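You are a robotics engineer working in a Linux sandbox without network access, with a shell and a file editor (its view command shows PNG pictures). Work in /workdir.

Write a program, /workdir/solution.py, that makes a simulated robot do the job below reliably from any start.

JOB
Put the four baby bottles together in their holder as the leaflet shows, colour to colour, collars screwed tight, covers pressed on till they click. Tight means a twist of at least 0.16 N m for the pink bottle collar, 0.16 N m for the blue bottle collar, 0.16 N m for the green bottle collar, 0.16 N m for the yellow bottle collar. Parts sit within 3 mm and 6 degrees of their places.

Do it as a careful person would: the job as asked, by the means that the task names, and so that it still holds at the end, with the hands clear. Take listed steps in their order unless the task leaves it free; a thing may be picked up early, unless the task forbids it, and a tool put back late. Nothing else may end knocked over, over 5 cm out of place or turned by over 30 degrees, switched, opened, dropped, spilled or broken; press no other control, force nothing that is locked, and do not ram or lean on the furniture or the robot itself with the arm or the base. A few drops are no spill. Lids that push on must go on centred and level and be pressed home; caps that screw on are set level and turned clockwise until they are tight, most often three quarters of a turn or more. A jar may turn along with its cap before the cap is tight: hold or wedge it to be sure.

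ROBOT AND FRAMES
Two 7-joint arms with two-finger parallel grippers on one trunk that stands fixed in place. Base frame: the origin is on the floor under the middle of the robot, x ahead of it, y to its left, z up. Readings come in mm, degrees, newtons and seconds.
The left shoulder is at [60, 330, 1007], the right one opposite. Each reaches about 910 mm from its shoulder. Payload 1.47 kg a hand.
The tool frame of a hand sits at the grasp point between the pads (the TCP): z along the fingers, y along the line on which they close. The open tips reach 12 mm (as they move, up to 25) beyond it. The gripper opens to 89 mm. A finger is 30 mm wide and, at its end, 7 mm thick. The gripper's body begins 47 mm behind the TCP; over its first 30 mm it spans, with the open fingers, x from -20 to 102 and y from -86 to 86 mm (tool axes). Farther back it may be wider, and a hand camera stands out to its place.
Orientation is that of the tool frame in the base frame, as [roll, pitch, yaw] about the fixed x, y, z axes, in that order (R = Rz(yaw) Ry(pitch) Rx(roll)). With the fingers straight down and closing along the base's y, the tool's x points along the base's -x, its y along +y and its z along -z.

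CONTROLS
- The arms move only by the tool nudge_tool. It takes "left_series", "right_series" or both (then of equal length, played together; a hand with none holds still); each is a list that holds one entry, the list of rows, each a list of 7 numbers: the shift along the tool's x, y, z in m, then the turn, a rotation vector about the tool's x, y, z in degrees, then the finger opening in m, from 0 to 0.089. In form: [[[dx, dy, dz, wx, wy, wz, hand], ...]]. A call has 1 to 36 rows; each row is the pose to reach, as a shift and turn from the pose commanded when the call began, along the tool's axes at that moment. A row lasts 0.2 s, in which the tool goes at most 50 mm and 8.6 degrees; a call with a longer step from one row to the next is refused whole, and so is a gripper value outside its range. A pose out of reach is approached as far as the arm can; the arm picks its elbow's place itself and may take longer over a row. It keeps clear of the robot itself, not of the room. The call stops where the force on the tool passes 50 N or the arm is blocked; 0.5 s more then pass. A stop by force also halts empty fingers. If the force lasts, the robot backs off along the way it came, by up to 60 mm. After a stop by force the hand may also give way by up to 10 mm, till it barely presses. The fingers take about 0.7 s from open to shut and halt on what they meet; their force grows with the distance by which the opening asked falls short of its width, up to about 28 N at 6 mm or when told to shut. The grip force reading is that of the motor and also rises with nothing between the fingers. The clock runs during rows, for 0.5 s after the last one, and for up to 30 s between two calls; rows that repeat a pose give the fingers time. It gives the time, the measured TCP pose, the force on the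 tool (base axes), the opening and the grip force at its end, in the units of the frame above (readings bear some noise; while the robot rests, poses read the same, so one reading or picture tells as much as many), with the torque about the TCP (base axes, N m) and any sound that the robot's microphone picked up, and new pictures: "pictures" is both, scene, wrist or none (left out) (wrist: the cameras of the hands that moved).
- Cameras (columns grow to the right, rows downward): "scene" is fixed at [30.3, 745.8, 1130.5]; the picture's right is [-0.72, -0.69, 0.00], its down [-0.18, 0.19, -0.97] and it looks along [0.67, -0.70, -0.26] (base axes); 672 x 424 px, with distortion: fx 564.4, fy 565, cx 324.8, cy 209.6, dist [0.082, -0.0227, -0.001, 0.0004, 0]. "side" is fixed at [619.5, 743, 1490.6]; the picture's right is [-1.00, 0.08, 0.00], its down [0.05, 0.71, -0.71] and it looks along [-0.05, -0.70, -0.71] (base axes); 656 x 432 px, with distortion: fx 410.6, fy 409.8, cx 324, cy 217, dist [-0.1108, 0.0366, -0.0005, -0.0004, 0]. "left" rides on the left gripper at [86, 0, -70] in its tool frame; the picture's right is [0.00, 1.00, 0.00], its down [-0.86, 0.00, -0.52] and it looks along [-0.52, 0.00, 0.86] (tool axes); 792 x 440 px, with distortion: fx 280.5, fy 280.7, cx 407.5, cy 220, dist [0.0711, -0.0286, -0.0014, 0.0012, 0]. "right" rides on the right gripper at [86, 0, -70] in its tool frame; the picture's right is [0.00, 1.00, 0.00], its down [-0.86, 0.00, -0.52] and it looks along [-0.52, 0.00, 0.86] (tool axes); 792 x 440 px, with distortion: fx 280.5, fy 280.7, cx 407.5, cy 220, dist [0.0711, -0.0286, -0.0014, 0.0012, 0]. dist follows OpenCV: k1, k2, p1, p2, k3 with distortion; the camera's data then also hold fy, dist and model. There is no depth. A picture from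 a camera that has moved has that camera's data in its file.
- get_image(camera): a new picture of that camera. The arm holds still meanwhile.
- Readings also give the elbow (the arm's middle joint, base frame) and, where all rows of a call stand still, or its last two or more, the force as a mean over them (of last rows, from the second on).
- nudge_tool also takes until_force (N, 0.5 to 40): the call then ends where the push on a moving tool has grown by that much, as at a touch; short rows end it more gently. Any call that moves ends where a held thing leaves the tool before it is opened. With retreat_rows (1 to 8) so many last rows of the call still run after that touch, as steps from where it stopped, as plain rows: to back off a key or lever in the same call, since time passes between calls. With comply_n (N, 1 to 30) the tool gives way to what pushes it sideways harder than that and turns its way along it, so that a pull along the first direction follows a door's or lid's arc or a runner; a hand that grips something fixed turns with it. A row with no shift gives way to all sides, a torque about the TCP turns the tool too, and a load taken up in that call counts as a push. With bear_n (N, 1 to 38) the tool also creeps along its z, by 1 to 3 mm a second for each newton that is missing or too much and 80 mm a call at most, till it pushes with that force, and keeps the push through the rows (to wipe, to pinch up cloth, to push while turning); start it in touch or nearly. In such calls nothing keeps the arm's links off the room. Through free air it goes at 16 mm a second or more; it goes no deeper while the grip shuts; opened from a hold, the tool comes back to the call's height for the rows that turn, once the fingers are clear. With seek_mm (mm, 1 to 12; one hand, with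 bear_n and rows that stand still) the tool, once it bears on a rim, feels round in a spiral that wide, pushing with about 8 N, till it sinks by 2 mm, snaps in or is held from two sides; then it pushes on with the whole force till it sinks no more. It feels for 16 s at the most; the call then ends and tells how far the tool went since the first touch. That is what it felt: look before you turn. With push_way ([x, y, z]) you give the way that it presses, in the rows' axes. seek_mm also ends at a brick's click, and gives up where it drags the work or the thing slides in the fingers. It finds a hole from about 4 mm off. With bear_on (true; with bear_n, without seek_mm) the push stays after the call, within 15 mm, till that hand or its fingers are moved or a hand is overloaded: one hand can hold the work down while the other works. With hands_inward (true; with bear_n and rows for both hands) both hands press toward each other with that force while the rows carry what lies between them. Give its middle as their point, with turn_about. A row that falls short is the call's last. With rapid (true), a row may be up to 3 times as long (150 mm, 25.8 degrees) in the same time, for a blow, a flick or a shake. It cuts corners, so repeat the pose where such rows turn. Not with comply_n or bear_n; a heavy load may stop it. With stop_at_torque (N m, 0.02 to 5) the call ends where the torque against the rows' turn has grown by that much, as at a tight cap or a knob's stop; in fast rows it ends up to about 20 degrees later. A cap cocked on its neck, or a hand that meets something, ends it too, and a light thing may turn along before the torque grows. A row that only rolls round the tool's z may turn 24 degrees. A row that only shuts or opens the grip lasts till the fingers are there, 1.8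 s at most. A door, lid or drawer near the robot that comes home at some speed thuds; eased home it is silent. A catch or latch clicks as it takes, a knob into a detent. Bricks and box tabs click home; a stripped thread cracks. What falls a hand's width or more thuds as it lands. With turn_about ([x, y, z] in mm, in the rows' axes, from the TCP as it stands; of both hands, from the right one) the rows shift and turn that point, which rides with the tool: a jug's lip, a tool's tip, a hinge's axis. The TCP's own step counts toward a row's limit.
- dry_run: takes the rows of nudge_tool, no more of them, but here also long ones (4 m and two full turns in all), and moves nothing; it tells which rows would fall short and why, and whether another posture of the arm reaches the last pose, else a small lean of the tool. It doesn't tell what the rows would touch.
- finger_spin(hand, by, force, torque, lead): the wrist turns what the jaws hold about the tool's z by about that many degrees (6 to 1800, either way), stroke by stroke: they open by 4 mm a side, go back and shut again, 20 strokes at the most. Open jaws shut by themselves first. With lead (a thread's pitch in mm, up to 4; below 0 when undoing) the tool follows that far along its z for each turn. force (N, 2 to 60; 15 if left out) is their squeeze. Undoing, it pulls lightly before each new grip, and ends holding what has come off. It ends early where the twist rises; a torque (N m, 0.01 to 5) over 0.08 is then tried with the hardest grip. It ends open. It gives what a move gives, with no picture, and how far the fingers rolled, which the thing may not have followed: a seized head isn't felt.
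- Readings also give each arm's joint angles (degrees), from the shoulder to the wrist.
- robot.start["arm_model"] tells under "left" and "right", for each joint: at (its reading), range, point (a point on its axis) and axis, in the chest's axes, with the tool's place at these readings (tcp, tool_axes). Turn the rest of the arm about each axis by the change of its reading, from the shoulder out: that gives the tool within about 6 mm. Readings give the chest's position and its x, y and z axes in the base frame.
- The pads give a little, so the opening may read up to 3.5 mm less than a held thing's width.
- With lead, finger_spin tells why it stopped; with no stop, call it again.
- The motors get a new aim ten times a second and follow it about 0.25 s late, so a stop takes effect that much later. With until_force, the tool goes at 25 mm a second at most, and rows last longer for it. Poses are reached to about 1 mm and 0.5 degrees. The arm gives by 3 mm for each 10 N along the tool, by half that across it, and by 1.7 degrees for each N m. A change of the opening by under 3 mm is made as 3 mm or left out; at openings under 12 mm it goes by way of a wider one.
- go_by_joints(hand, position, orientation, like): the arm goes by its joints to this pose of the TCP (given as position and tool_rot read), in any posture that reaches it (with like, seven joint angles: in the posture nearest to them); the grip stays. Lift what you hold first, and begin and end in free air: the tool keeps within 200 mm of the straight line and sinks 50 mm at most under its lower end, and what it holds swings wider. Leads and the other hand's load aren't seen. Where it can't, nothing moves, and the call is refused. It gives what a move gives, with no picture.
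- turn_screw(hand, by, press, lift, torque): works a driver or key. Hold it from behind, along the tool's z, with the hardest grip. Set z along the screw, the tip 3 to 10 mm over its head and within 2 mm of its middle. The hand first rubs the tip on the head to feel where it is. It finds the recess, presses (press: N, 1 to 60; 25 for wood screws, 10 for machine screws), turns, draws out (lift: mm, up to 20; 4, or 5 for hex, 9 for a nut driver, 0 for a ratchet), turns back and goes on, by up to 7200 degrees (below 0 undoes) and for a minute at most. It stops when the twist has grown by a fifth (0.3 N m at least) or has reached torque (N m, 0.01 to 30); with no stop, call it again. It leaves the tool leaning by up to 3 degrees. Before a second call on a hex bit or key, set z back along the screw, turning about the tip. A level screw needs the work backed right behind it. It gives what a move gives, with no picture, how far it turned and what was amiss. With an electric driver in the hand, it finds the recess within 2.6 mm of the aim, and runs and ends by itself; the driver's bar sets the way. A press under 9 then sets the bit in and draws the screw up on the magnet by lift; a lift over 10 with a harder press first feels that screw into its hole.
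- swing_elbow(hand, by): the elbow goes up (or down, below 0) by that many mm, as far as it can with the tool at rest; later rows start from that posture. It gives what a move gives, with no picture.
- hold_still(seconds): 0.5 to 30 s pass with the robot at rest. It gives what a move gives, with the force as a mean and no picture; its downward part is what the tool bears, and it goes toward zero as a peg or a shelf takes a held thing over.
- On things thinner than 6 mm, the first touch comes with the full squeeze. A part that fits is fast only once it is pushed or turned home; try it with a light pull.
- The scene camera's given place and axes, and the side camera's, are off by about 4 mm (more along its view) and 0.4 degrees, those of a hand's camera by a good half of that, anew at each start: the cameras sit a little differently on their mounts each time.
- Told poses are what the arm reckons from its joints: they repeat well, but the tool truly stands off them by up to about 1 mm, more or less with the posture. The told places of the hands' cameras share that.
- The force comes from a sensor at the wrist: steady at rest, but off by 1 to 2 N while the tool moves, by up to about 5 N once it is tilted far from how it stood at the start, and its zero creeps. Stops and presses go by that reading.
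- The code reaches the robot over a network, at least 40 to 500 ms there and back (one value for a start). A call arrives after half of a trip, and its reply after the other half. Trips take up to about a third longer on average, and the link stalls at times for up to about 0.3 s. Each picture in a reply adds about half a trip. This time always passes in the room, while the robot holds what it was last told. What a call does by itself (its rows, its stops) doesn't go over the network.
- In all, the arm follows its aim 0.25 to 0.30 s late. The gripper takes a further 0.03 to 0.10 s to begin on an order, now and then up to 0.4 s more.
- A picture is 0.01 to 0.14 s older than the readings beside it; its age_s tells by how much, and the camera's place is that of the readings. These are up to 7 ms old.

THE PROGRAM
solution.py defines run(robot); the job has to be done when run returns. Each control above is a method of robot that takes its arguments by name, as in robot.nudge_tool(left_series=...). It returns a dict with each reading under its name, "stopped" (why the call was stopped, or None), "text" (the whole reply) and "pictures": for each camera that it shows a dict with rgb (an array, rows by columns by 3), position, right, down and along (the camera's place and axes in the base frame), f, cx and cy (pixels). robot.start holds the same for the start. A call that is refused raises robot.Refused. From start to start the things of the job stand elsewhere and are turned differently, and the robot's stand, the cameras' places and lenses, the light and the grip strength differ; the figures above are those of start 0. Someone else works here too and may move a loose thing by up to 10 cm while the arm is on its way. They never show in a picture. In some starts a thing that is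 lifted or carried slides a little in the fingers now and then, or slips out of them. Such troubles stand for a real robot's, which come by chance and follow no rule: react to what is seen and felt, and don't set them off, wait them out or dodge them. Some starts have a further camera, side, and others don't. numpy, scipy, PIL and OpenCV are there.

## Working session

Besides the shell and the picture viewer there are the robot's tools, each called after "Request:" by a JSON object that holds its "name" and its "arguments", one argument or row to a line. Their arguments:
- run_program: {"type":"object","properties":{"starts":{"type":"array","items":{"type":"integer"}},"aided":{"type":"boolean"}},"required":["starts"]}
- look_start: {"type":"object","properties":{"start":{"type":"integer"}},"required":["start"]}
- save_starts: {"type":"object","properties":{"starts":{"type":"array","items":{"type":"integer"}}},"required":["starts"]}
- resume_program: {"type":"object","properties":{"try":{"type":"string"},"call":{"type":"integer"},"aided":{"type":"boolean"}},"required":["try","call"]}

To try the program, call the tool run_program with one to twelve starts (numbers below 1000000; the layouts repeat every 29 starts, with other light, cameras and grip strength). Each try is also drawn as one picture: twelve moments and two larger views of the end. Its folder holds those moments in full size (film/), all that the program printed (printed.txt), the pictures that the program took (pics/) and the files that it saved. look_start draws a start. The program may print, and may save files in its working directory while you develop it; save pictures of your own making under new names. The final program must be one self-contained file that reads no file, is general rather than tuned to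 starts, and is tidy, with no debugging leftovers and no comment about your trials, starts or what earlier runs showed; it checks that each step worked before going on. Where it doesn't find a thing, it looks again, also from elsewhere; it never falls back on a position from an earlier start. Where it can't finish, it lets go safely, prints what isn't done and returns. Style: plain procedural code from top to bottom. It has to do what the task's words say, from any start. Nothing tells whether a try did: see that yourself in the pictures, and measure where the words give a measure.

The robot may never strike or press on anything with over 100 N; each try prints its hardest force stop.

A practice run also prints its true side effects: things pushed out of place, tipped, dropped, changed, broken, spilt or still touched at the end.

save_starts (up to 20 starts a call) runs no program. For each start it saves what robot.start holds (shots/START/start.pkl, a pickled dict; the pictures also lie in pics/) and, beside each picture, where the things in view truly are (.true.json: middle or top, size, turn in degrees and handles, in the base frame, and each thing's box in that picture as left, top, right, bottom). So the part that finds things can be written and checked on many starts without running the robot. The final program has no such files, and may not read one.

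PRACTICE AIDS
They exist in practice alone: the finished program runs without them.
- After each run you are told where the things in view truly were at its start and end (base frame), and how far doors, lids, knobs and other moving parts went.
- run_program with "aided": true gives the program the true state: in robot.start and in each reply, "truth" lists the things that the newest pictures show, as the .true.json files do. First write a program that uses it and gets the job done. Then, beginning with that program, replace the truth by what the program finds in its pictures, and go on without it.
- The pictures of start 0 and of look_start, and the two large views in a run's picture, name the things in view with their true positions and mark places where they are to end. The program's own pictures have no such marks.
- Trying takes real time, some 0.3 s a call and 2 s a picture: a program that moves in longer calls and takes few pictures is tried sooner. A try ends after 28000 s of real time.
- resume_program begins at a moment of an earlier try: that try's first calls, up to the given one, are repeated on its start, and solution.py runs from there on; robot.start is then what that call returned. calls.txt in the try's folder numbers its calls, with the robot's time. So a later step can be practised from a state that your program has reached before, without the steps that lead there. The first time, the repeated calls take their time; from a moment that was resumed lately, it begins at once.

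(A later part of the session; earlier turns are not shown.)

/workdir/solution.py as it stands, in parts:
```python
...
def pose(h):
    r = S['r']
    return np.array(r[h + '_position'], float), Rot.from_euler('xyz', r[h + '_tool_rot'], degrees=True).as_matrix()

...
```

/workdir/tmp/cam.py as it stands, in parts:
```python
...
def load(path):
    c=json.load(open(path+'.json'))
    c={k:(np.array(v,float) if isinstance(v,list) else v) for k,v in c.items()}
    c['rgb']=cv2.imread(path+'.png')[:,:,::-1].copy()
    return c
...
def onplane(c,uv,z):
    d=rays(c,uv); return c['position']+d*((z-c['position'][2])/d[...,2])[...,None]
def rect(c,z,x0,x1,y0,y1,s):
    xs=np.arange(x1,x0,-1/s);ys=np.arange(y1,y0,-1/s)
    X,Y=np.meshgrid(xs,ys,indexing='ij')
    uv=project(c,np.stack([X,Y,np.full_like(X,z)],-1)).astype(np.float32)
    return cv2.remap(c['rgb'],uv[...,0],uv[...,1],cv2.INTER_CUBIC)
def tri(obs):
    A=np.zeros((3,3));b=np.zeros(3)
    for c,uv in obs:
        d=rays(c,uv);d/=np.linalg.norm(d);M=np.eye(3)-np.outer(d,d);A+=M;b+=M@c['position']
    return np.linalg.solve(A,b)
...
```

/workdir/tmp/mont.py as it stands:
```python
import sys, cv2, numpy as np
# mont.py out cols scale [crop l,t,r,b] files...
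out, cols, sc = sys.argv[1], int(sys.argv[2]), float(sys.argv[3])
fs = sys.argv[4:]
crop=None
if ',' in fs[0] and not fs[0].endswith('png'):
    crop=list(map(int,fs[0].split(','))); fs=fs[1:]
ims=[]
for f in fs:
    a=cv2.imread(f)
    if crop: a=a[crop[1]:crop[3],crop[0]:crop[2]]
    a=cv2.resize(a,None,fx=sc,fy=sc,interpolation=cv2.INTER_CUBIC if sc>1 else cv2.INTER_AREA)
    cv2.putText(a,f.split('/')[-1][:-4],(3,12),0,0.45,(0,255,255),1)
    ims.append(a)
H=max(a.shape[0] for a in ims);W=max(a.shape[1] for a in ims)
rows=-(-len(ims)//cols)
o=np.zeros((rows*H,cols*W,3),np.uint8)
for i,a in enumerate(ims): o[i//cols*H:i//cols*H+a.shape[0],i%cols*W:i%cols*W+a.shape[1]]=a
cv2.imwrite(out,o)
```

View /workdir/tmp/a.png

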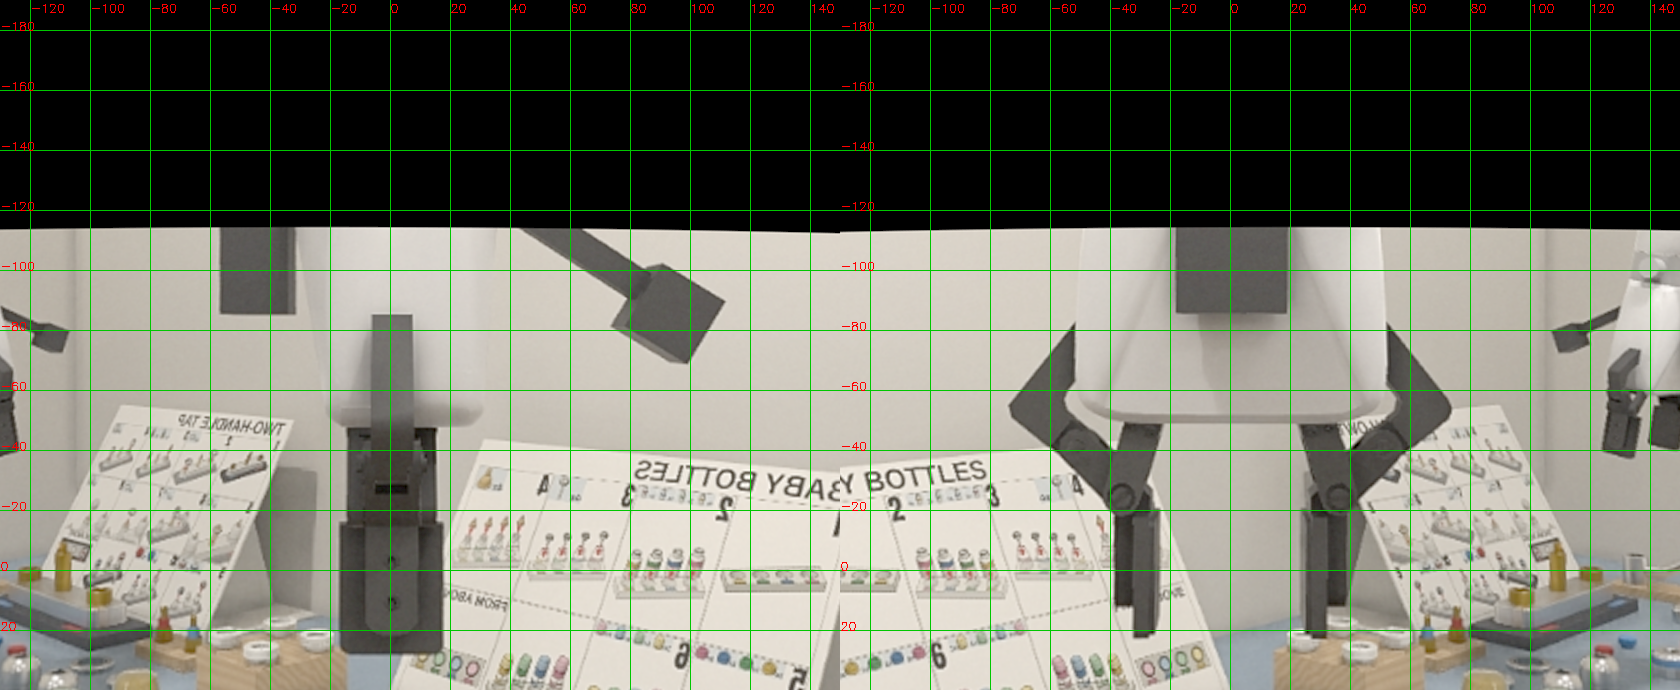

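```bash
cd /workdir; python3 - <<'E'
import sys; sys.path.insert(0,'tmp')
from cam import *
import os
out=[]
for s in range(29):
    c=load(f'shots/{s}/pics/000_left')
    im=rect(c,740,480,900,-320,520,.45)[:,:,::-1].copy()
    im=np.clip(im*(150./np.percentile(im,90)),0,255).astype(np.uint8)
    cv2.line(im,(0,int((900-800)*.45)),(im.shape[1],int((900-800)*.45)),(0,255,0),1)
    cv2.putText(im,str(s),(3,12),0,.45,(0,255,255))
    out.append(im)
out+= [out[0]*0]*3
cv2.imwrite('tmp/a.png',np.vstack([np.hstack(out[i:i+4]) for i in range(0,32,4)]))
E
```

```text
(no output)
```

View /workdir/tmp/a.png

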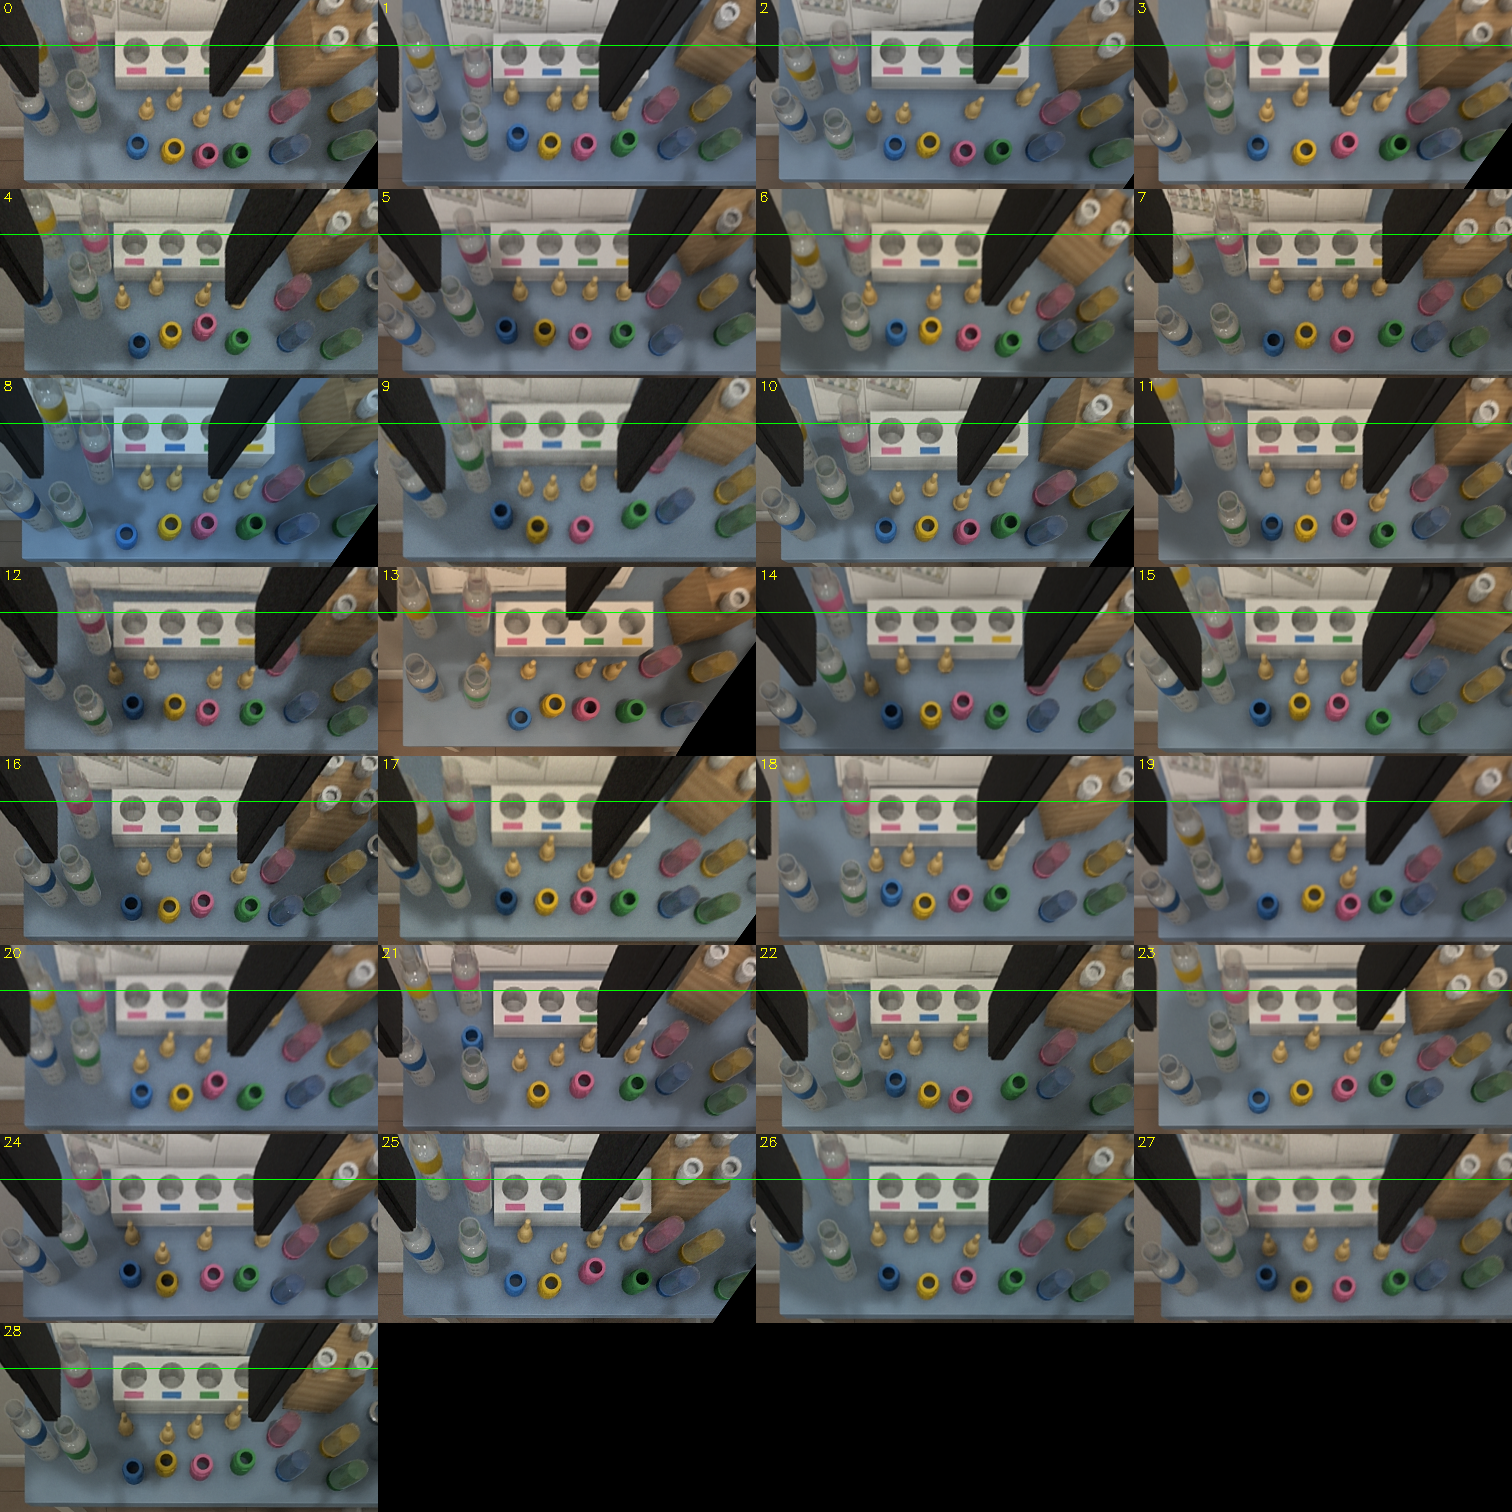

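```bash
cd /workdir; python3 tmp/mont.py tmp/a.png 2 1.3 shots/0/pics/000_scene.png shots/0/pics/000_side.png; cat shots/0/pics/000_left.true.json | head -c 700
```

```text
{"time_s": 0.0, "things": [{"name": "pink baby bottle", "centre": [748.0, 324.0, 789.0], "size": [52.0, 52.0, 98.0], "yaw": -68.0, "tilt": 0, "foot_top_z": [740.0, 838.0], "box": [435, 289, 475, 360]}, {"name": "vent tube", "centre": [721.0, -119.0, 784.0], "size": [34.0, 34.0, 67.0], "yaw": -84.0, "tilt": 0, "foot_top_z": [751.0, 818.0], "box": [124, 314, 157, 337]}, {"name": "bottle teat", "centre": [646.0, 198.0, 760.0], "size": [34.0, 34.0, 40.0], "yaw": -98.0, "tilt": 0, "foot_top_z": [740.0, 780.0], "box": [360, 242, 384, 269]}, {"name": "blue baby bottle", "centre": [621.0, 414.0, 789.0], "size": [52.0, 52.0, 98.0], "yaw": -89.0, "tilt": 0, "foot_top_z": [740.0, 838.0], "box": [501, 2
```

View /workdir/tmp/a.png

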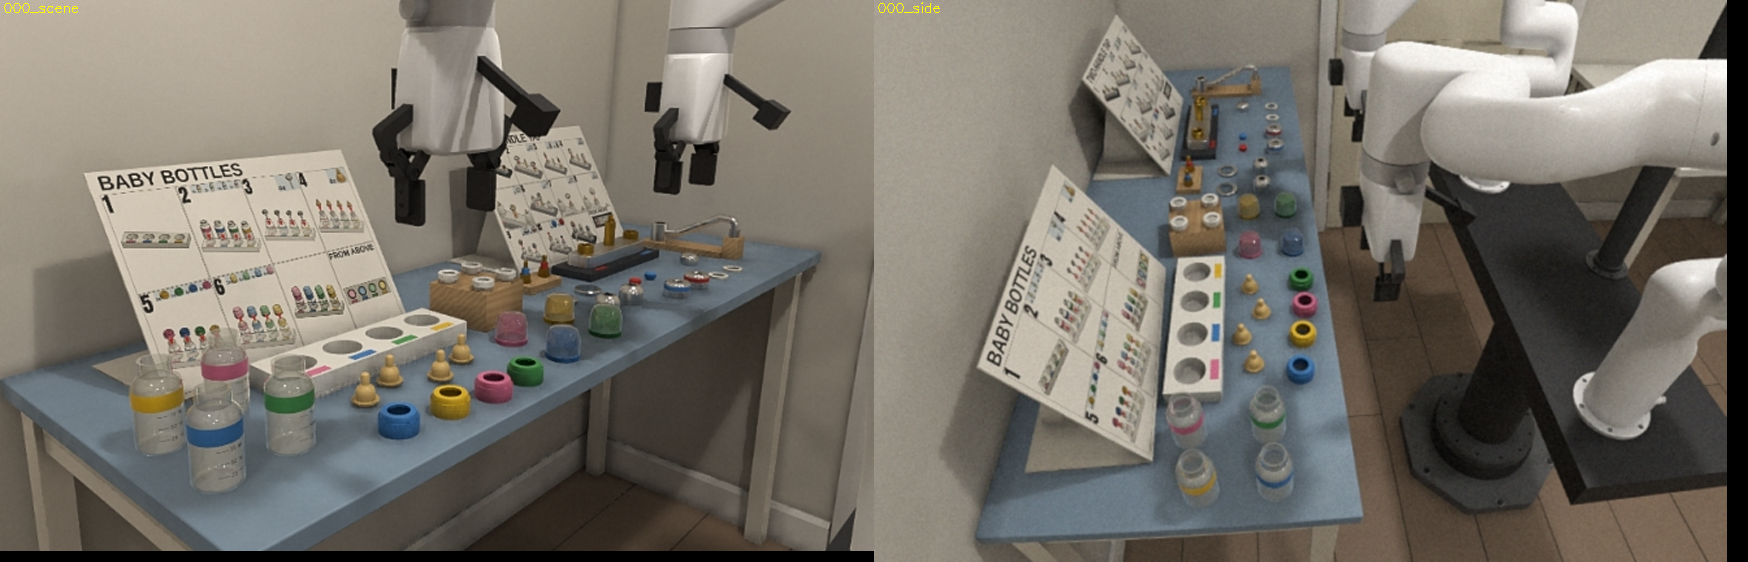

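```bash
cd /workdir; python3 - <<'E'
import sys; sys.path.insert(0,'tmp')
from cam import *
a=load('shots/0/pics/000_scene');b=load('shots/0/pics/000_side')
f=lambda x,y,o=0:np.array([(x-o)/1.3,y/1.3])
print(tri([(a,f(84,173)),(b,f(978,368,874))]),tri([(a,f(341,150)),(b,f(1053,166,874))]))
print(onplane(b,f(1152,461,874),740),onplane(b,f(1167,265,874),740))
print(onplane(b,f(1362,517,874),740),onplane(b,f(978,536,874),740))
import json
for s in range(29):
    t=json.load(open(f'shots/{s}/pics/000_scene.true.json'))['things']
    print(s,[(x['name'][:3],int(x['centre'][0]),int(x['centre'][1])) for x in t if 'baby' in x['name'] and x['centre'][0]>690])
E
```

```text
[ 950.08874043  377.07820132 1012.02110777] [ 966.3295347   -38.93400182 1011.05008147]
[806.87771905 361.36708665 740.        ] [821.87068968 -73.42480442 740.        ]
[504.32784597 468.64399699 740.        ] [1043.04587788  464.20328726  740.        ]
0 [('pin', 748, 324), ('yel', 728, 417)]
1 [('yel', 722, 404)]
2 [('pin', 709, 316), ('yel', 696, 397)]
3 [('pin', 719, 319)]
4 [('pin', 732, 299), ('yel', 768, 401)]
5 [('pin', 711, 291)]
6 [('pin', 732, 291), ('yel', 705, 391)]
7 [('pin', 730, 298), ('yel', 691, 393)]
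8 [('yel', 760, 374)]
9 [('pin', 739, 292)]
10 [('pin', 710, 293), ('yel', 723, 410)]
11 [('pin', 719, 315), ('yel', 812, 422)]
12 [('pin', 731, 302), ('yel', 745, 420)]
13 [('pin', 766, 303), ('yel', 762, 418)]
14 [('pin', 765, 330), ('yel', 691, 406)]
15 [('pin', 711, 309), ('yel', 809, 392)]
16 [('pin', 741, 323), ('yel', 701, 416)]
17 [('pin', 721, 321), ('yel', 697, 396)]
18 [('pin', 739, 291), ('yel', 780, 408)]
19 [('pin', 740, 291)]
20 [('pin', 718, 310), ('yel', 722, 406)]
21 [('pin', 769, 317), ('yel', 755, 411)]
22 [('yel', 733, 410)]
23 [('pin', 745, 291), ('yel', 786, 382)]
24 [('pin', 748, 302), ('yel', 739, 414)]
25 [('pin', 744, 297), ('yel', 778, 389)]
26 [('pin', 763, 326), ('yel', 747, 421)]
27 [('pin', 701, 295), ('yel', 755, 408)]
28 [('pin', 729, 327), ('yel', 742, 420)]
```

```bash
cd /workdir
mkdir -p src; cat > src/motion.py <<'E'

# ---------------------------------------------------------------- moving the arms

def turn_z(degrees):
    return Rot.from_euler('z', degrees, degrees=True).as_matrix()


def attitude(yaw, lean):
    """Tool pointing down, its camera toward yaw and its fingers leaning that way."""
    return turn_z(yaw) @ Rot.from_euler('y', -lean, degrees=True).as_matrix() @ np.diag([1., -1., -1.])


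def bearing(hand, point):
    """Yaw of the line from a hand's shoulder to a point."""
    dx, dy = (point[:2] - S['shoulder'][hand][:2])
    return np.degrees(np.arctan2(dy, dx))


def spare_reach(hand, position, rotation):
    """By how many mm the arm could still stretch at this pose."""
    wrist = position - WRIST_LENGTH * rotation[:, 2] - S['shoulder'][hand]
    along = wrist @ rotation[:, 2]
    across = np.linalg.norm(wrist - along * rotation[:, 2])
    return ARM_LENGTH - np.hypot(along, across - WRIST_OFFSET)


def reading(hand, name):
    return np.array(S['reply'][f'{hand}_{name}'], float)


def measured(hand):
    return reading(hand, 'position'), Rot.from_euler('xyz', reading(hand, 'tool_rot'), degrees=True).as_matrix()


def take_reply(reply):
    S['reply'] = reply
    S['heard'] += [line for line in reply['text'].lower().split('\n') if line.startswith('heard')]


def send(hand, rows, **options):
    """Play rows of (position, rotation, opening), given in the base frame, and keep track of the arm's aim."""
    origin, axes = S['aim'][hand]
    series = [[*map(float, axes.T @ (p - origin) / 1000),
               *map(float, Rot.from_matrix(axes.T @ r).as_rotvec(degrees=True)), float(g) / 1000] for p, r, g in rows]
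    if 'bear_n' in options:
        options['push_way'] = [float(v) for v in axes.T @ -UP]
    take_reply(S['robot'].nudge_tool(**{f'{hand}_series': [series]}, **options))
    position, rotation, S['opening'][hand] = rows[-1]
    here, turned = measured(hand)
    if S['reply']['stopped'] or 'seek_mm' in options:
        position, rotation, S['agreed'][hand] = here, turned, 1
    elif 'bear_n' in options:
        position, S['agreed'][hand] = np.array([position[0], position[1], here[2]]), 0
    elif np.linalg.norm(position - origin) > 5 and np.linalg.norm(reading(hand, 'ft_force')) < 2.5:
        S['agreed'][hand] += 1
        weight = 1 / min(S['agreed'][hand], 6) if np.linalg.norm(here - position) < 6 else 1
        position = position + weight * (here - position)
        rotation = rotation @ Rot.from_rotvec(weight * Rot.from_matrix(rotation.T @ turned).as_rotvec()).as_matrix()
    S['aim'][hand] = position, rotation
    return not S['reply']['stopped']


def move(hand, way, opening=None, step=40., settle=0, **options):
    """Go through the poses of way in straight lines; False if the arm was stopped."""
    position, rotation = S['aim'][hand]
    opening = S['opening'][hand] if opening is None else opening
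    rows = []
    for goal, goal_rotation in way:
        swing = Rot.from_matrix(rotation.T @ goal_rotation).as_rotvec()
        count = int(max(np.linalg.norm(goal - position) / step, np.degrees(np.linalg.norm(swing)) / 8)) + 1
        rows += [(position + (goal - position) * t, rotation @ Rot.from_rotvec(swing * t).as_matrix(), opening)
                 for t in np.arange(1, count + 1) / count]
        position, rotation = goal, goal_rotation
    rows += rows[-1:] * settle
    while len(rows) > 36:
        if not send(hand, rows[:30], **{k: v for k, v in options.items() if k != 'pictures'}):
            return False
        rows = rows[30:]
    return send(hand, rows, **options)


def shift(hand, offset, **options):
    position, rotation = S['aim'][hand]
    return move(hand, [(position + offset, rotation)], **options)


def stay(hand, count=2, opening=None, **options):
    opening = S['opening'][hand] if opening is None else opening
    return send(hand, [(*S['aim'][hand], opening)] * count, **options)


def travel(hand, position, rotation, height, **options):
    """Up to a free height, across, and down to a pose."""
    here, turned = S['aim'][hand]
    way = [(np.array([*here[:2], height]), turned)] if here[2] < height - 3 else []
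    if position[2] < height - 3:
        way.append((np.array([*position[:2], height]), rotation))
    return move(hand, way + [(position, rotation)], **options)


def circle_rows(hand, centre, degrees, per_row):
    """Rows that swing the tool round the upright line through centre."""
    position, rotation = S['aim'][hand]
    count = int(abs(degrees) / per_row) + 1
    turns = [turn_z(degrees * i / count) for i in range(1, count + 1)]
    return [(centre + q @ (position - centre), q @ rotation, S['opening'][hand]) for q in turns]


def tip_length(opening):
    """How far the fingertips reach beyond the TCP."""
    return np.sqrt(55 ** 2 - (opening / 2 - 9) ** 2) - 30


def grasp_pose(foot, yaw, lean, grip):
    """Tool pose whose lowest pad corners stand grip['height'] over a part's foot, grip['inset'] short of its axis."""
    rotation = attitude(yaw, lean)
    contact = foot + (grip['height'] + grip['inset'] * np.sin(np.radians(lean))) * UP
    return contact - rotation @ [grip['inset'] - 15, 0, tip_length(grip['width'])], rotation


def gripper_points(opening):
    """Points on the outline of fingers, links, body and camera, in the tool frame."""
    half, tip = opening / 2, tip_length(opening)
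    finger = [(x, half + y, tip - z) for x in (-15, 0, 15) for y, z in ((0, 0), (6.5, 0), (6.5, 20), (8, 40))]
    finger += [(x, half + y, tip - z) for x in (-8, 8) for y, z in ((12.5, 10), (12.5, 25), (15, 42), (32, 59), (49, 76))]
    body = [(x, y, z) for x, z in ((-22, -49), (30, -49)) for y in (0, 25, 50)]
    body += [(x, y, z) for x, z in ((-57, -85), (74, -81), (98, -69), (110, -90)) for y in (0, 20)]
    side = np.array(finger + body, float)
    return np.vstack([side, side * [1, -1, 1]])


def clearance(points, posts):
    """Least distance from points to upright cylinders (x, y, radius, top), counting half of it above them."""
    if not len(posts):
        return 99.
    posts = np.array(posts)
    aside = np.linalg.norm(points[:, None, :2] - posts[:, :2], axis=2) - posts[:, 2]
    return np.maximum(aside, points[:, None, 2] - posts[:, 3]).min()
E
cat > tmp/aided1.py <<'E'
import pickle
import numpy as np
import cv2
from scipy.spatial.transform import Rotation as Rot
S = {}
UP = np.array([0., 0., 1.])
ARM_LENGTH, WRIST_LENGTH, WRIST_OFFSET = 648.9, 246.8, 76.
COLOURS = ('pink', 'blue', 'green', 'yellow')
PART = {
    'bottle': dict(radius=26, tall=98, seat=5, above=30, grip=dict(height=42, inset=10, width=52, open=70)),
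    'vent': dict(radius=17, tall=67, seat=45, above=12, grip=dict(height=59, inset=7, width=34, open=50)),
    'teat': dict(radius=17, tall=40, seat=108, above=9, grip=dict(height=26, inset=10, width=11, open=30)),
    'collar': dict(radius=24, tall=24, seat=97.5, above=24, grip=dict(height=2.5, inset=10, width=48, open=64)),
    'cover': dict(radius=24.5, tall=45, seat=112, above=14, grip=dict(height=7, inset=10, width=48, open=64)),
}
STEP_GRIP = dict(height=17.5, inset=5, width=43, open=56)
NAME = dict(bottle='baby bottle', vent='vent', teat='bottle teat', collar='collar', cover='cover')
#MOTION
LOG = []
def things(kind=None, colour=None):
    out = []
    for t in S['truth']:
        k = [k for k in NAME if NAME[k] in t['name']][0]
        if kind in (None, k) and (colour is None or colour in t['name']):
            out.append(dict(kind=k, foot=np.array(t['centre']) - PART[k]['tall'] / 2 * UP, tilt=t['tilt'], yaw=t['yaw'], name=t['name']))
    return out

def look(hand, tag, part=None):
    stay(hand, 2, pictures='wrist')
    r = S['reply']
    pic = dict(r['pictures'][hand]); rgb = pic.pop('rgb')
    pic['png'] = cv2.imencode('.png', rgb[:, :, ::-1])[1]
    LOG.append(dict(tag=tag, hand=hand, pic=pic, truth=r['truth'], part=part, pose=measured(hand), gap=r[hand + '_finger_gap'], time=r['time_s']))
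    S['truth'] = r['truth']

def say(hand, tag):
    r = S['reply']
    print(tag, r['time_s'], r[hand + '_position'], 'F', r[hand + '_ft_force'], 'gap', r[hand + '_finger_gap'], (r['stopped'] or '')[:60], S['heard'] or '')
    S['heard'] = []

def nearest(kind, colour, at):
    c = things(kind, colour)
    return min(c, key=lambda t: np.linalg.norm(t['foot'] - at)) if c else None

def posts(skip):
    out = [(751 - 5 + dx, 105 + dy, 28, 770) for dx in (-20, 20) for dy in range(-135, 136, 30)]
    for t in things():
        if np.linalg.norm(t['foot'][:2] - skip[:2]) > 8:
            k = t['kind']; x, y, z = t['foot']
            out += [(x, y, PART[k]['radius'], z + (75 if k == 'bottle' else 20 if k == 'teat' else PART[k]['tall']))]
            out += [(x, y, 18 if k == 'bottle' else 6, z + PART[k]['tall'])]
    return out

def plan(hand, kind, foot, seat):
    grip = PART[kind]['grip']; best = None
    pts = gripper_points(grip['open']); ps = posts(foot)
    for lean in range(14, 42, 2):
        if spare_reach(hand, *grasp_pose(seat, bearing(hand, seat), lean - 4, grip)) < 8 and lean < 38: continue
        for off in (0, 15, -15, 30, -30, 45, -45, 60, -60, 75, -75, 90, -90):
            p, R = grasp_pose(foot, bearing(hand, foot) + off, lean, grip)
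            if spare_reach(hand, p, R) < 8: continue
            v = min(clearance(pts @ R.T + p, ps), 10) - abs(off) / 30 - lean / 10
            if best is None or v > best[0]: best = (v, bearing(hand, foot) + off, lean)
    return best

def park(hand):
    travel(hand, np.array([540., 330 if hand == 'left' else -300, 1000]), attitude(0, 15), 960)

def use(hand):
    if S['busy'] not in (None, hand): park(S['busy'])
    S['busy'] = hand

def carry(hand, kind, colour, at, well, keep=False):
    use(hand)
    spec = PART[kind]; grip = spec['grip']
    seat = np.array([*well, 740 + spec['seat']])
    for attempt in range(3):
        t = nearest(kind, colour, at)
        if t is None or t['tilt'] > 8: print('LOST', kind, colour, t); return False
        at = t['foot']
        b = plan(hand, kind, at, seat)
        if b is None: print('UNREACHABLE', kind, at); return False
        _, yaw, lean = b
        print('==', kind, colour, at, 'plan', np.round(b, 1))
        p, R = grasp_pose(at, yaw, lean, grip)
        travel(hand, p + 130 * UP, R, 950, opening=grip['open']); look(hand, 'far', (kind, colour, at))
        t = nearest(kind, colour, at)
        if t is None or np.linalg.norm(t['foot'] - at) > 2: print('MOVED at far', t); continue
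        over = spec['tall'] - grip['height'] + 14
        shift(hand, (over - 130) * UP); look(hand, 'near', (kind, colour, at))
        t = nearest(kind, colour, at)
        if t is None or np.linalg.norm(t['foot'] - at) > 2: print('MOVED at near', t); continue
        move(hand, [(p, R)], step=10, until_force=6); say(hand, 'down')
        stay(hand, 1, opening=0); look(hand, 'held', (kind, colour, at)); say(hand, 'shut')
        t = nearest(kind, colour, at)
        P, Q = measured(hand); inhand = Q.T @ (t['foot'] - P)
        def slid(tag):
            P, Q = measured(hand); t = nearest(kind, colour, P + Q @ inhand)
            if t is None: print('   UNSEEN', tag); return None
            d = t['foot'] - P - Q @ inhand
            if np.linalg.norm(d) > 2 or t['tilt'] > 1: print('   SLID', tag, kind, d.round(1), 'tilt', t['tilt'], t['foot'], 'gap', S['reply'][hand + '_finger_gap'])
            return t if np.linalg.norm(d) < 30 else None
        high = dict(bottle=853, vent=862, teat=897, collar=897, cover=905)[kind]
        lift = high - at[2]
        shift(hand, lift * UP); say(hand, 'lift'); look(hand, 'lifted', (kind, colour, at))
        t = slid('lift')
        if t is not None:
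            R2 = attitude(bearing(hand, seat), lean)
            p2 = seat - R2 @ inhand
            move(hand, [(p2 + (high - seat[2]) * UP, R2)]); say(hand, 'across'); look(hand, 'above', (kind, colour, seat))
            t = slid('across')
        if t is None:
            print('DROPPED', kind, colour)
            S['robot'].hold_still(seconds=2)
            travel(hand, np.array([640., 200 if hand == 'left' else -100, 1000]), attitude(0, 20), 960, opening=89); look(hand, 'dropped')
            print([(x['name'], x['foot'].tolist(), x['tilt']) for x in things(kind, colour)])
            c = [x for x in things(kind, colour) if x['tilt'] > 8]
            if c: return False
            continue
        P, Q = measured(hand); inhand = Q.T @ (t['foot'] - P) if np.linalg.norm(Q.T @ (t['foot'] - P) - inhand) > 2 else inhand
        p2 = seat - R2 @ inhand
        move(hand, [(p2 + spec['above'] * UP, R2)], step=20); look(hand, 'over', (kind, colour, seat)); slid('over')
        move(hand, [(p2 - 4 * UP, R2)], step=4, until_force=3); say(hand, 'touch %.1f' % (measured(hand)[0][2] - p2[2]))
        if measured(hand)[0][2] - p2[2] > 3 and kind != 'teat':
            stay(hand, 3, bear_n=7, seek_mm=4); say(hand, 'seek %.1f' % (measured(hand)[0][2] - p2[2]))
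        if kind == 'cover':
            for F in (20, 28, 36):
                stay(hand, 10, bear_n=F); got = any('snap' in x for x in S['heard']); say(hand, 'press %d' % F)
                if got: break
            stay(hand, 8, bear_n=1); say(hand, 'eased')
        stay(hand, 1, opening=grip['width'] + 12)
        if kind == 'collar': screw(hand, colour, seat)
        shift(hand, (60 if kind != 'bottle' else 100) * UP); look(hand, 'placed', (kind, colour, seat))
        t = nearest(kind, colour, seat); print('   placed', t and (t['foot'] - seat, t['tilt']))
        return True
    return False

def screw(hand, colour, seat):
    mid = bearing(hand, seat); span = 45; foot = seat.copy()
    lean = next(l for l in range(12, 44, 2) if min(spare_reach(hand, *grasp_pose(seat, mid + s, l, STEP_GRIP)) for s in (-span, span)) > 12)
    print('screw lean', lean)
    push = 20; done = 0
    for stroke in range(12):
        R = S['aim'][hand][1]; yaw = np.degrees(np.arctan2(R[1, 0], R[0, 0]))
        move(hand, [grasp_pose(foot + 1.5 * UP, yaw, lean, STEP_GRIP)], opening=STEP_GRIP['open'])
        send(hand, circle_rows(hand, seat, mid + span - yaw, 8))
        move(hand, [grasp_pose(foot + 1. * UP, mid + span, lean, STEP_GRIP)])
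        err = measured(hand)[0] - grasp_pose(foot + 1. * UP, mid + span, lean, STEP_GRIP)[0]
        stay(hand, 1, opening=0)
        zero = reading(hand, 'ft_torque'), reading(hand, 'ft_force'); gap = S['reply'][hand + '_finger_gap']
        def twist():
            return (reading(hand, 'ft_torque') - zero[0] + np.cross(measured(hand)[0] - seat, reading(hand, 'ft_force') - zero[1]) / 1000)[2]
        def yaws():
            tr = S['reply']['truth']
            return [(t['yaw'], t['tilt'], t['foot_top_z'][0]) for t in tr if colour in t['name'] and 'cover' not in t['name']]
        rows = circle_rows(hand, seat, -2 * span, 6)
        send(hand, [(*S['aim'][hand], 0)] * 6 + rows + rows[-1:] * 3, bear_n=push, stop_at_torque=.3)
        tw = twist(); say(hand, '  stroke %d push %d err %s gap %.1f twist %.3f %s' % (stroke, push, err.round(1), gap, tw, yaws()))
        stopped = S['reply']['stopped']
        stay(hand, 7, bear_n=1); say(hand, '    eased')
        z = measured(hand)[0][2] - grasp_pose(foot, mid, lean, STEP_GRIP)[0][2]
        foot[2] += np.clip(z, -1.5, .5)
        stay(hand, 1, opening=STEP_GRIP['open'])
        if push > 20 and (tw > .2 or stopped): done += 1
        if done == 2: break
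        if tw > .09 or stopped: push = 34

def run(robot):
    S.update(robot=robot, reply=robot.start, heard=[], busy=None, agreed={'left': 1, 'right': 1}, aim={}, opening={'left': 89, 'right': 89},
             shoulder={'left': np.array([60., 330, 1007]), 'right': np.array([60., -330, 1007])})
    try:
        for hand, y in (('left', 300), ('right', -300)):
            take_reply(robot.go_by_joints(hand=hand, position=[520, y, 1020], orientation=[float(v) for v in Rot.from_matrix(attitude(0, 10)).as_euler('xyz', degrees=True)], like=[0, 0, 0, 120, 0, 50, 0]))
            S['aim'][hand] = measured(hand)
        for hand, views in (('right', (([650, -100, 1000], 15, 20), ([600, -200, 980], 0, 20), ([700, 20, 930], 25, 28), ([680, 30, 910], 70, 25), ([720, -20, 910], -10, 32))),
                            ('left', (([640, 200, 1000], 0, 20), ([620, 400, 1000], 0, 20), ([640, 0, 1000], -15, 24), ([700, 150, 930], -10, 25), ([700, 120, 910], 40, 22), ([700, 80, 910], -60, 27)))):
            use(hand)
            for p, yaw, lean in views:
                move(hand, [(np.array(p, float), attitude(yaw, lean))]); look(hand, 'survey')
        WELL = {c: np.array([751.1, 105.1 + 78 * (1.5 - i)]) for i, c in enumerate(COLOURS)}
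        S['truth'] = robot.start['truth']
        ok = {}
        for c in COLOURS[::-1]:
            ok[c] = carry('left', 'bottle', c, np.zeros(3), WELL[c])
        def free(kind):
            c = [t['foot'] for t in things(kind) if t['tilt'] < 8 and min(np.linalg.norm(t['foot'][:2] - w) for w in WELL.values()) > 10]
            return c
        for c in COLOURS:
            if not ok[c] or not free('vent'): continue
            v = min(free('vent'), key=lambda f: np.linalg.norm(f - S['shoulder']['left']))
            seat = np.array([*WELL[c], 785])
            if c == 'pink' and plan('left', 'vent', v, seat) is None:
                ok[c] = carry('right', 'vent', None, v, WELL['green']) and carry('left', 'vent', None, np.array([*WELL['green'], 785]), WELL[c])
            else:
                ok[c] = carry('left' if c == 'pink' else 'right', 'vent', None, v, WELL[c])
        for c in COLOURS[::-1]:
            if ok[c] and free('teat'): ok[c] = carry('left', 'teat', None, min(free('teat'), key=lambda f: f[1]), WELL[c])
        for kind in ('collar', 'cover'):
            for c in ('pink', 'blue'):
                if ok[c]: ok[c] = carry('left', kind, c, np.zeros(3), WELL[c])
        park('left')
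    finally:
        pickle.dump(LOG, open('log.pkl', 'wb'))
E
python3 - <<'E'
s=open('/workdir/tmp/aided1.py').read().replace('#MOTION',open('/workdir/src/motion.py').read())
open('/workdir/solution.py','w').write(s)
E
python3 -c "import ast;ast.parse(open('/workdir/solution.py').read())"
```

```text
(no output)
```

Request:
{"name": "run_program", "arguments": {
  "starts": [13],
  "aided": true
}}

```text
start 13: the program ran to its end; ended at 571 s after 309 calls; force stops 0; side effects: bb bottle yellow is still touched; picture: runs/016_start13/film.png
truly, at the start (base frame, mm): pink baby bottle middle [766.0, 303.0, 789.0], turned -102.0 degrees; vent tube middle [749.0, -151.0, 784.0], turned -76.0 degrees; bottle teat middle [677.0, 291.0, 760.0], turned -74.0 degrees; blue baby bottle middle [622.0, 403.0, 789.0], turned -77.0 degrees; vent tube middle [765.0, -215.0, 784.0], turned -76.0 degrees; bottle teat middle [663.0, 191.0, 760.0], turned -89.0 degrees; green baby bottle middle [606.0, 303.0, 789.0], turned -85.0 degrees; vent tube middle [813.0, -135.0, 784.0], turned -76.0 degrees; bottle teat middle [665.0, 71.0, 760.0], turned -89.0 degrees; yellow baby bottle middle [762.0, 418.0, 789.0], turned -109.0 degrees; vent tube middle [829.0, -199.0, 784.0], turned -76.0 degrees; bottle teat middle [661.0, 11.0, 760.0], turned -109.0 degrees; pink bottle collar middle [578.0, 69.0, 752.0], turned -96.0 degrees; pink teat cover middle [675.0, -79.0, 762.0], turned -111.0 degrees; blue bottle collar middle [557.0, 212.0, 752.0], turned -89.0 degrees; blue teat cover middle [566.0, -129.0, 762.0], turned -97.0 degrees
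truly, at the end (base frame, mm): pink baby bottle middle [751.0, 222.0, 794.0], turned -109.0 degrees; vent tube middle [751.0, 222.0, 819.0], turned -51.0 degrees; bottle teat middle [677.0, 291.0, 760.0], turned -74.0 degrees; blue baby bottle middle [751.0, 145.0, 794.0], turned -100.0 degrees; vent tube middle [751.0, 66.0, 819.0], turned -55.0 degrees; bottle teat middle [663.0, 191.0, 760.0], turned -89.0 degrees; green baby bottle middle [751.0, 66.0, 794.0], turned -102.0 degrees; vent tube middle [751.0, 145.0, 819.0], turned -56.0 degrees; bottle teat middle [665.0, 71.0, 760.0], turned -89.0 degrees; yellow baby bottle middle [751.0, -7.0, 796.0], turned -136.0 degrees; vent tube middle [751.0, -3.0, 821.0], turned -55.0 degrees; bottle teat middle [661.0, 11.0, 760.0], turned -109.0 degrees; pink bottle collar middle [578.0, 69.0, 752.0], turned -96.0 degrees; pink teat cover middle [675.0, -79.0, 762.0], turned -111.0 degrees; blue bottle collar middle [557.0, 212.0, 752.0], turned -89.0 degrees; blue teat cover middle [566.0, -129.0, 762.0], turned -97.0 degrees
5.6 [659.7, 17.0, 951.4] F [-0.8, 0.4, 0.0] gap 30.0  
shut 478.2 [659.7, 17.1, 951.4] F [-0.7, 0.4, -0.1] gap 0.0  
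lift 480.0 [659.9, 17.6, 1107.1] F [-0.3, -0.1, -0.6] gap 0.0  
   SLID lift teat [   0.4   -0.8 -156.9] tilt 0 [661.  11. 740.] gap 0.0
DROPPED teat None
[('bottle teat', [677.0, 291.0, 740.0], 0), ('bottle teat', [663.0, 191.0, 740.0], 0), ('bottle teat', [665.0, 71.0, 740.0], 0), ('bottle teat', [661.0, 11.0, 740.0], 0)]
== teat None [661.  11. 740.] plan [  8.6 -28.   14. ]
down 495.8 [659.3, 17.7, 944.7] F [-0.9, 0.3, 0.0] gap 29.5  
shut 498.4 [659.3, 17.8, 944.7] F [-0.7, 0.2, -0.1] gap 0.0  
lift 500.3 [659.0, 18.4, 1101.5] F [-0.5, -0.1, -0.2] gap 0.0  
   SLID lift teat [ 1.000e-01 -6.000e-01 -1.569e+02] tilt 0 [661.  11. 740.] gap 0.0
DROPPED teat None
[('bottle teat', [677.0, 291.0, 740.0], 0), ('bottle teat', [663.0, 191.0, 740.0], 0), ('bottle teat', [665.0, 71.0, 740.0], 0), ('bottle teat', [661.0, 11.0, 740.0], 0)]
== teat None [661.  11. 740.] plan [  8.6 -28.   14. ]
down 514.6 [658.9, 17.3, 949.1] F [-0.2, 0.5, 0.2] gap 29.5  
shut 517.3 [658.9, 17.3, 949.1] F [-0.4, 0.6, 0.0] gap 0.0  
lift 519.9 [659.2, 16.4, 1105.0] F [-0.6, 0.2, 0.3] gap 0.0  
   SLID lift teat [ 2.00e-01  1.00e-01 -1.56e+02] tilt 0 [661.  11. 740.] gap 0.0
DROPPED teat None
[('bottle teat', [677.0, 291.0, 740.0], 0), ('bottle teat', [663.0, 191.0, 740.0], 0), ('bottle teat', [665.0, 71.0, 740.0], 0), ('bottle teat', [661.0, 11.0, 740.0], 0)]
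== teat None [661.  11. 740.] plan [  8.6 -28.   14. ]
down 534.9 [659.6, 17.7, 949.8] F [-0.7, 0.3, 0.4] gap 30.0  
shut 537.6 [659.6, 17.7, 949.8] F [-0.6, 0.3, 0.4] gap 0.0  
lift 539.5 [658.9, 17.4, 1106.0] F [-0.7, 0.6, 0.2] gap 0.0  
   SLID lift teat [ 4.000e-01  1.000e-01 -1.563e+02] tilt 0 [661.  11. 740.] gap 0.0
DROPPED teat None
[('bottle teat', [677.0, 291.0, 740.0], 0), ('bottle teat', [663.0, 191.0, 740.0], 0), ('bottle teat', [665.0, 71.0, 740.0], 0), ('bottle teat', [661.0, 11.0, 740.0], 0)]
== teat None [661.  11. 740.] plan [  8.6 -28.   14. ]
down 555.3 [659.5, 17.6, 950.5] F [-0.4, 0.7, 0.2] gap 29.5  
shut 557.9 [659.5, 17.6, 950.5] F [-0.6, 0.5, 0.4] gap 0.0  
lift 560.5 [659.8, 17.0, 1106.0] F [-0.6, 0.3, -0.1] gap 0.0  
   SLID lift teat [ 1.000e-01 -4.000e-01 -1.567e+02] tilt 0 [661.  11. 740.] gap 0.0
DROPPED teat None
[('bottle teat', [677.0, 291.0, 740.0], 0), ('bottle teat', [663.0, 191.0, 740.0], 0), ('bottle teat', [665.0, 71.0, 740.0], 0), ('bottle teat', [661.0, 11.0, 740.0], 0)]
```

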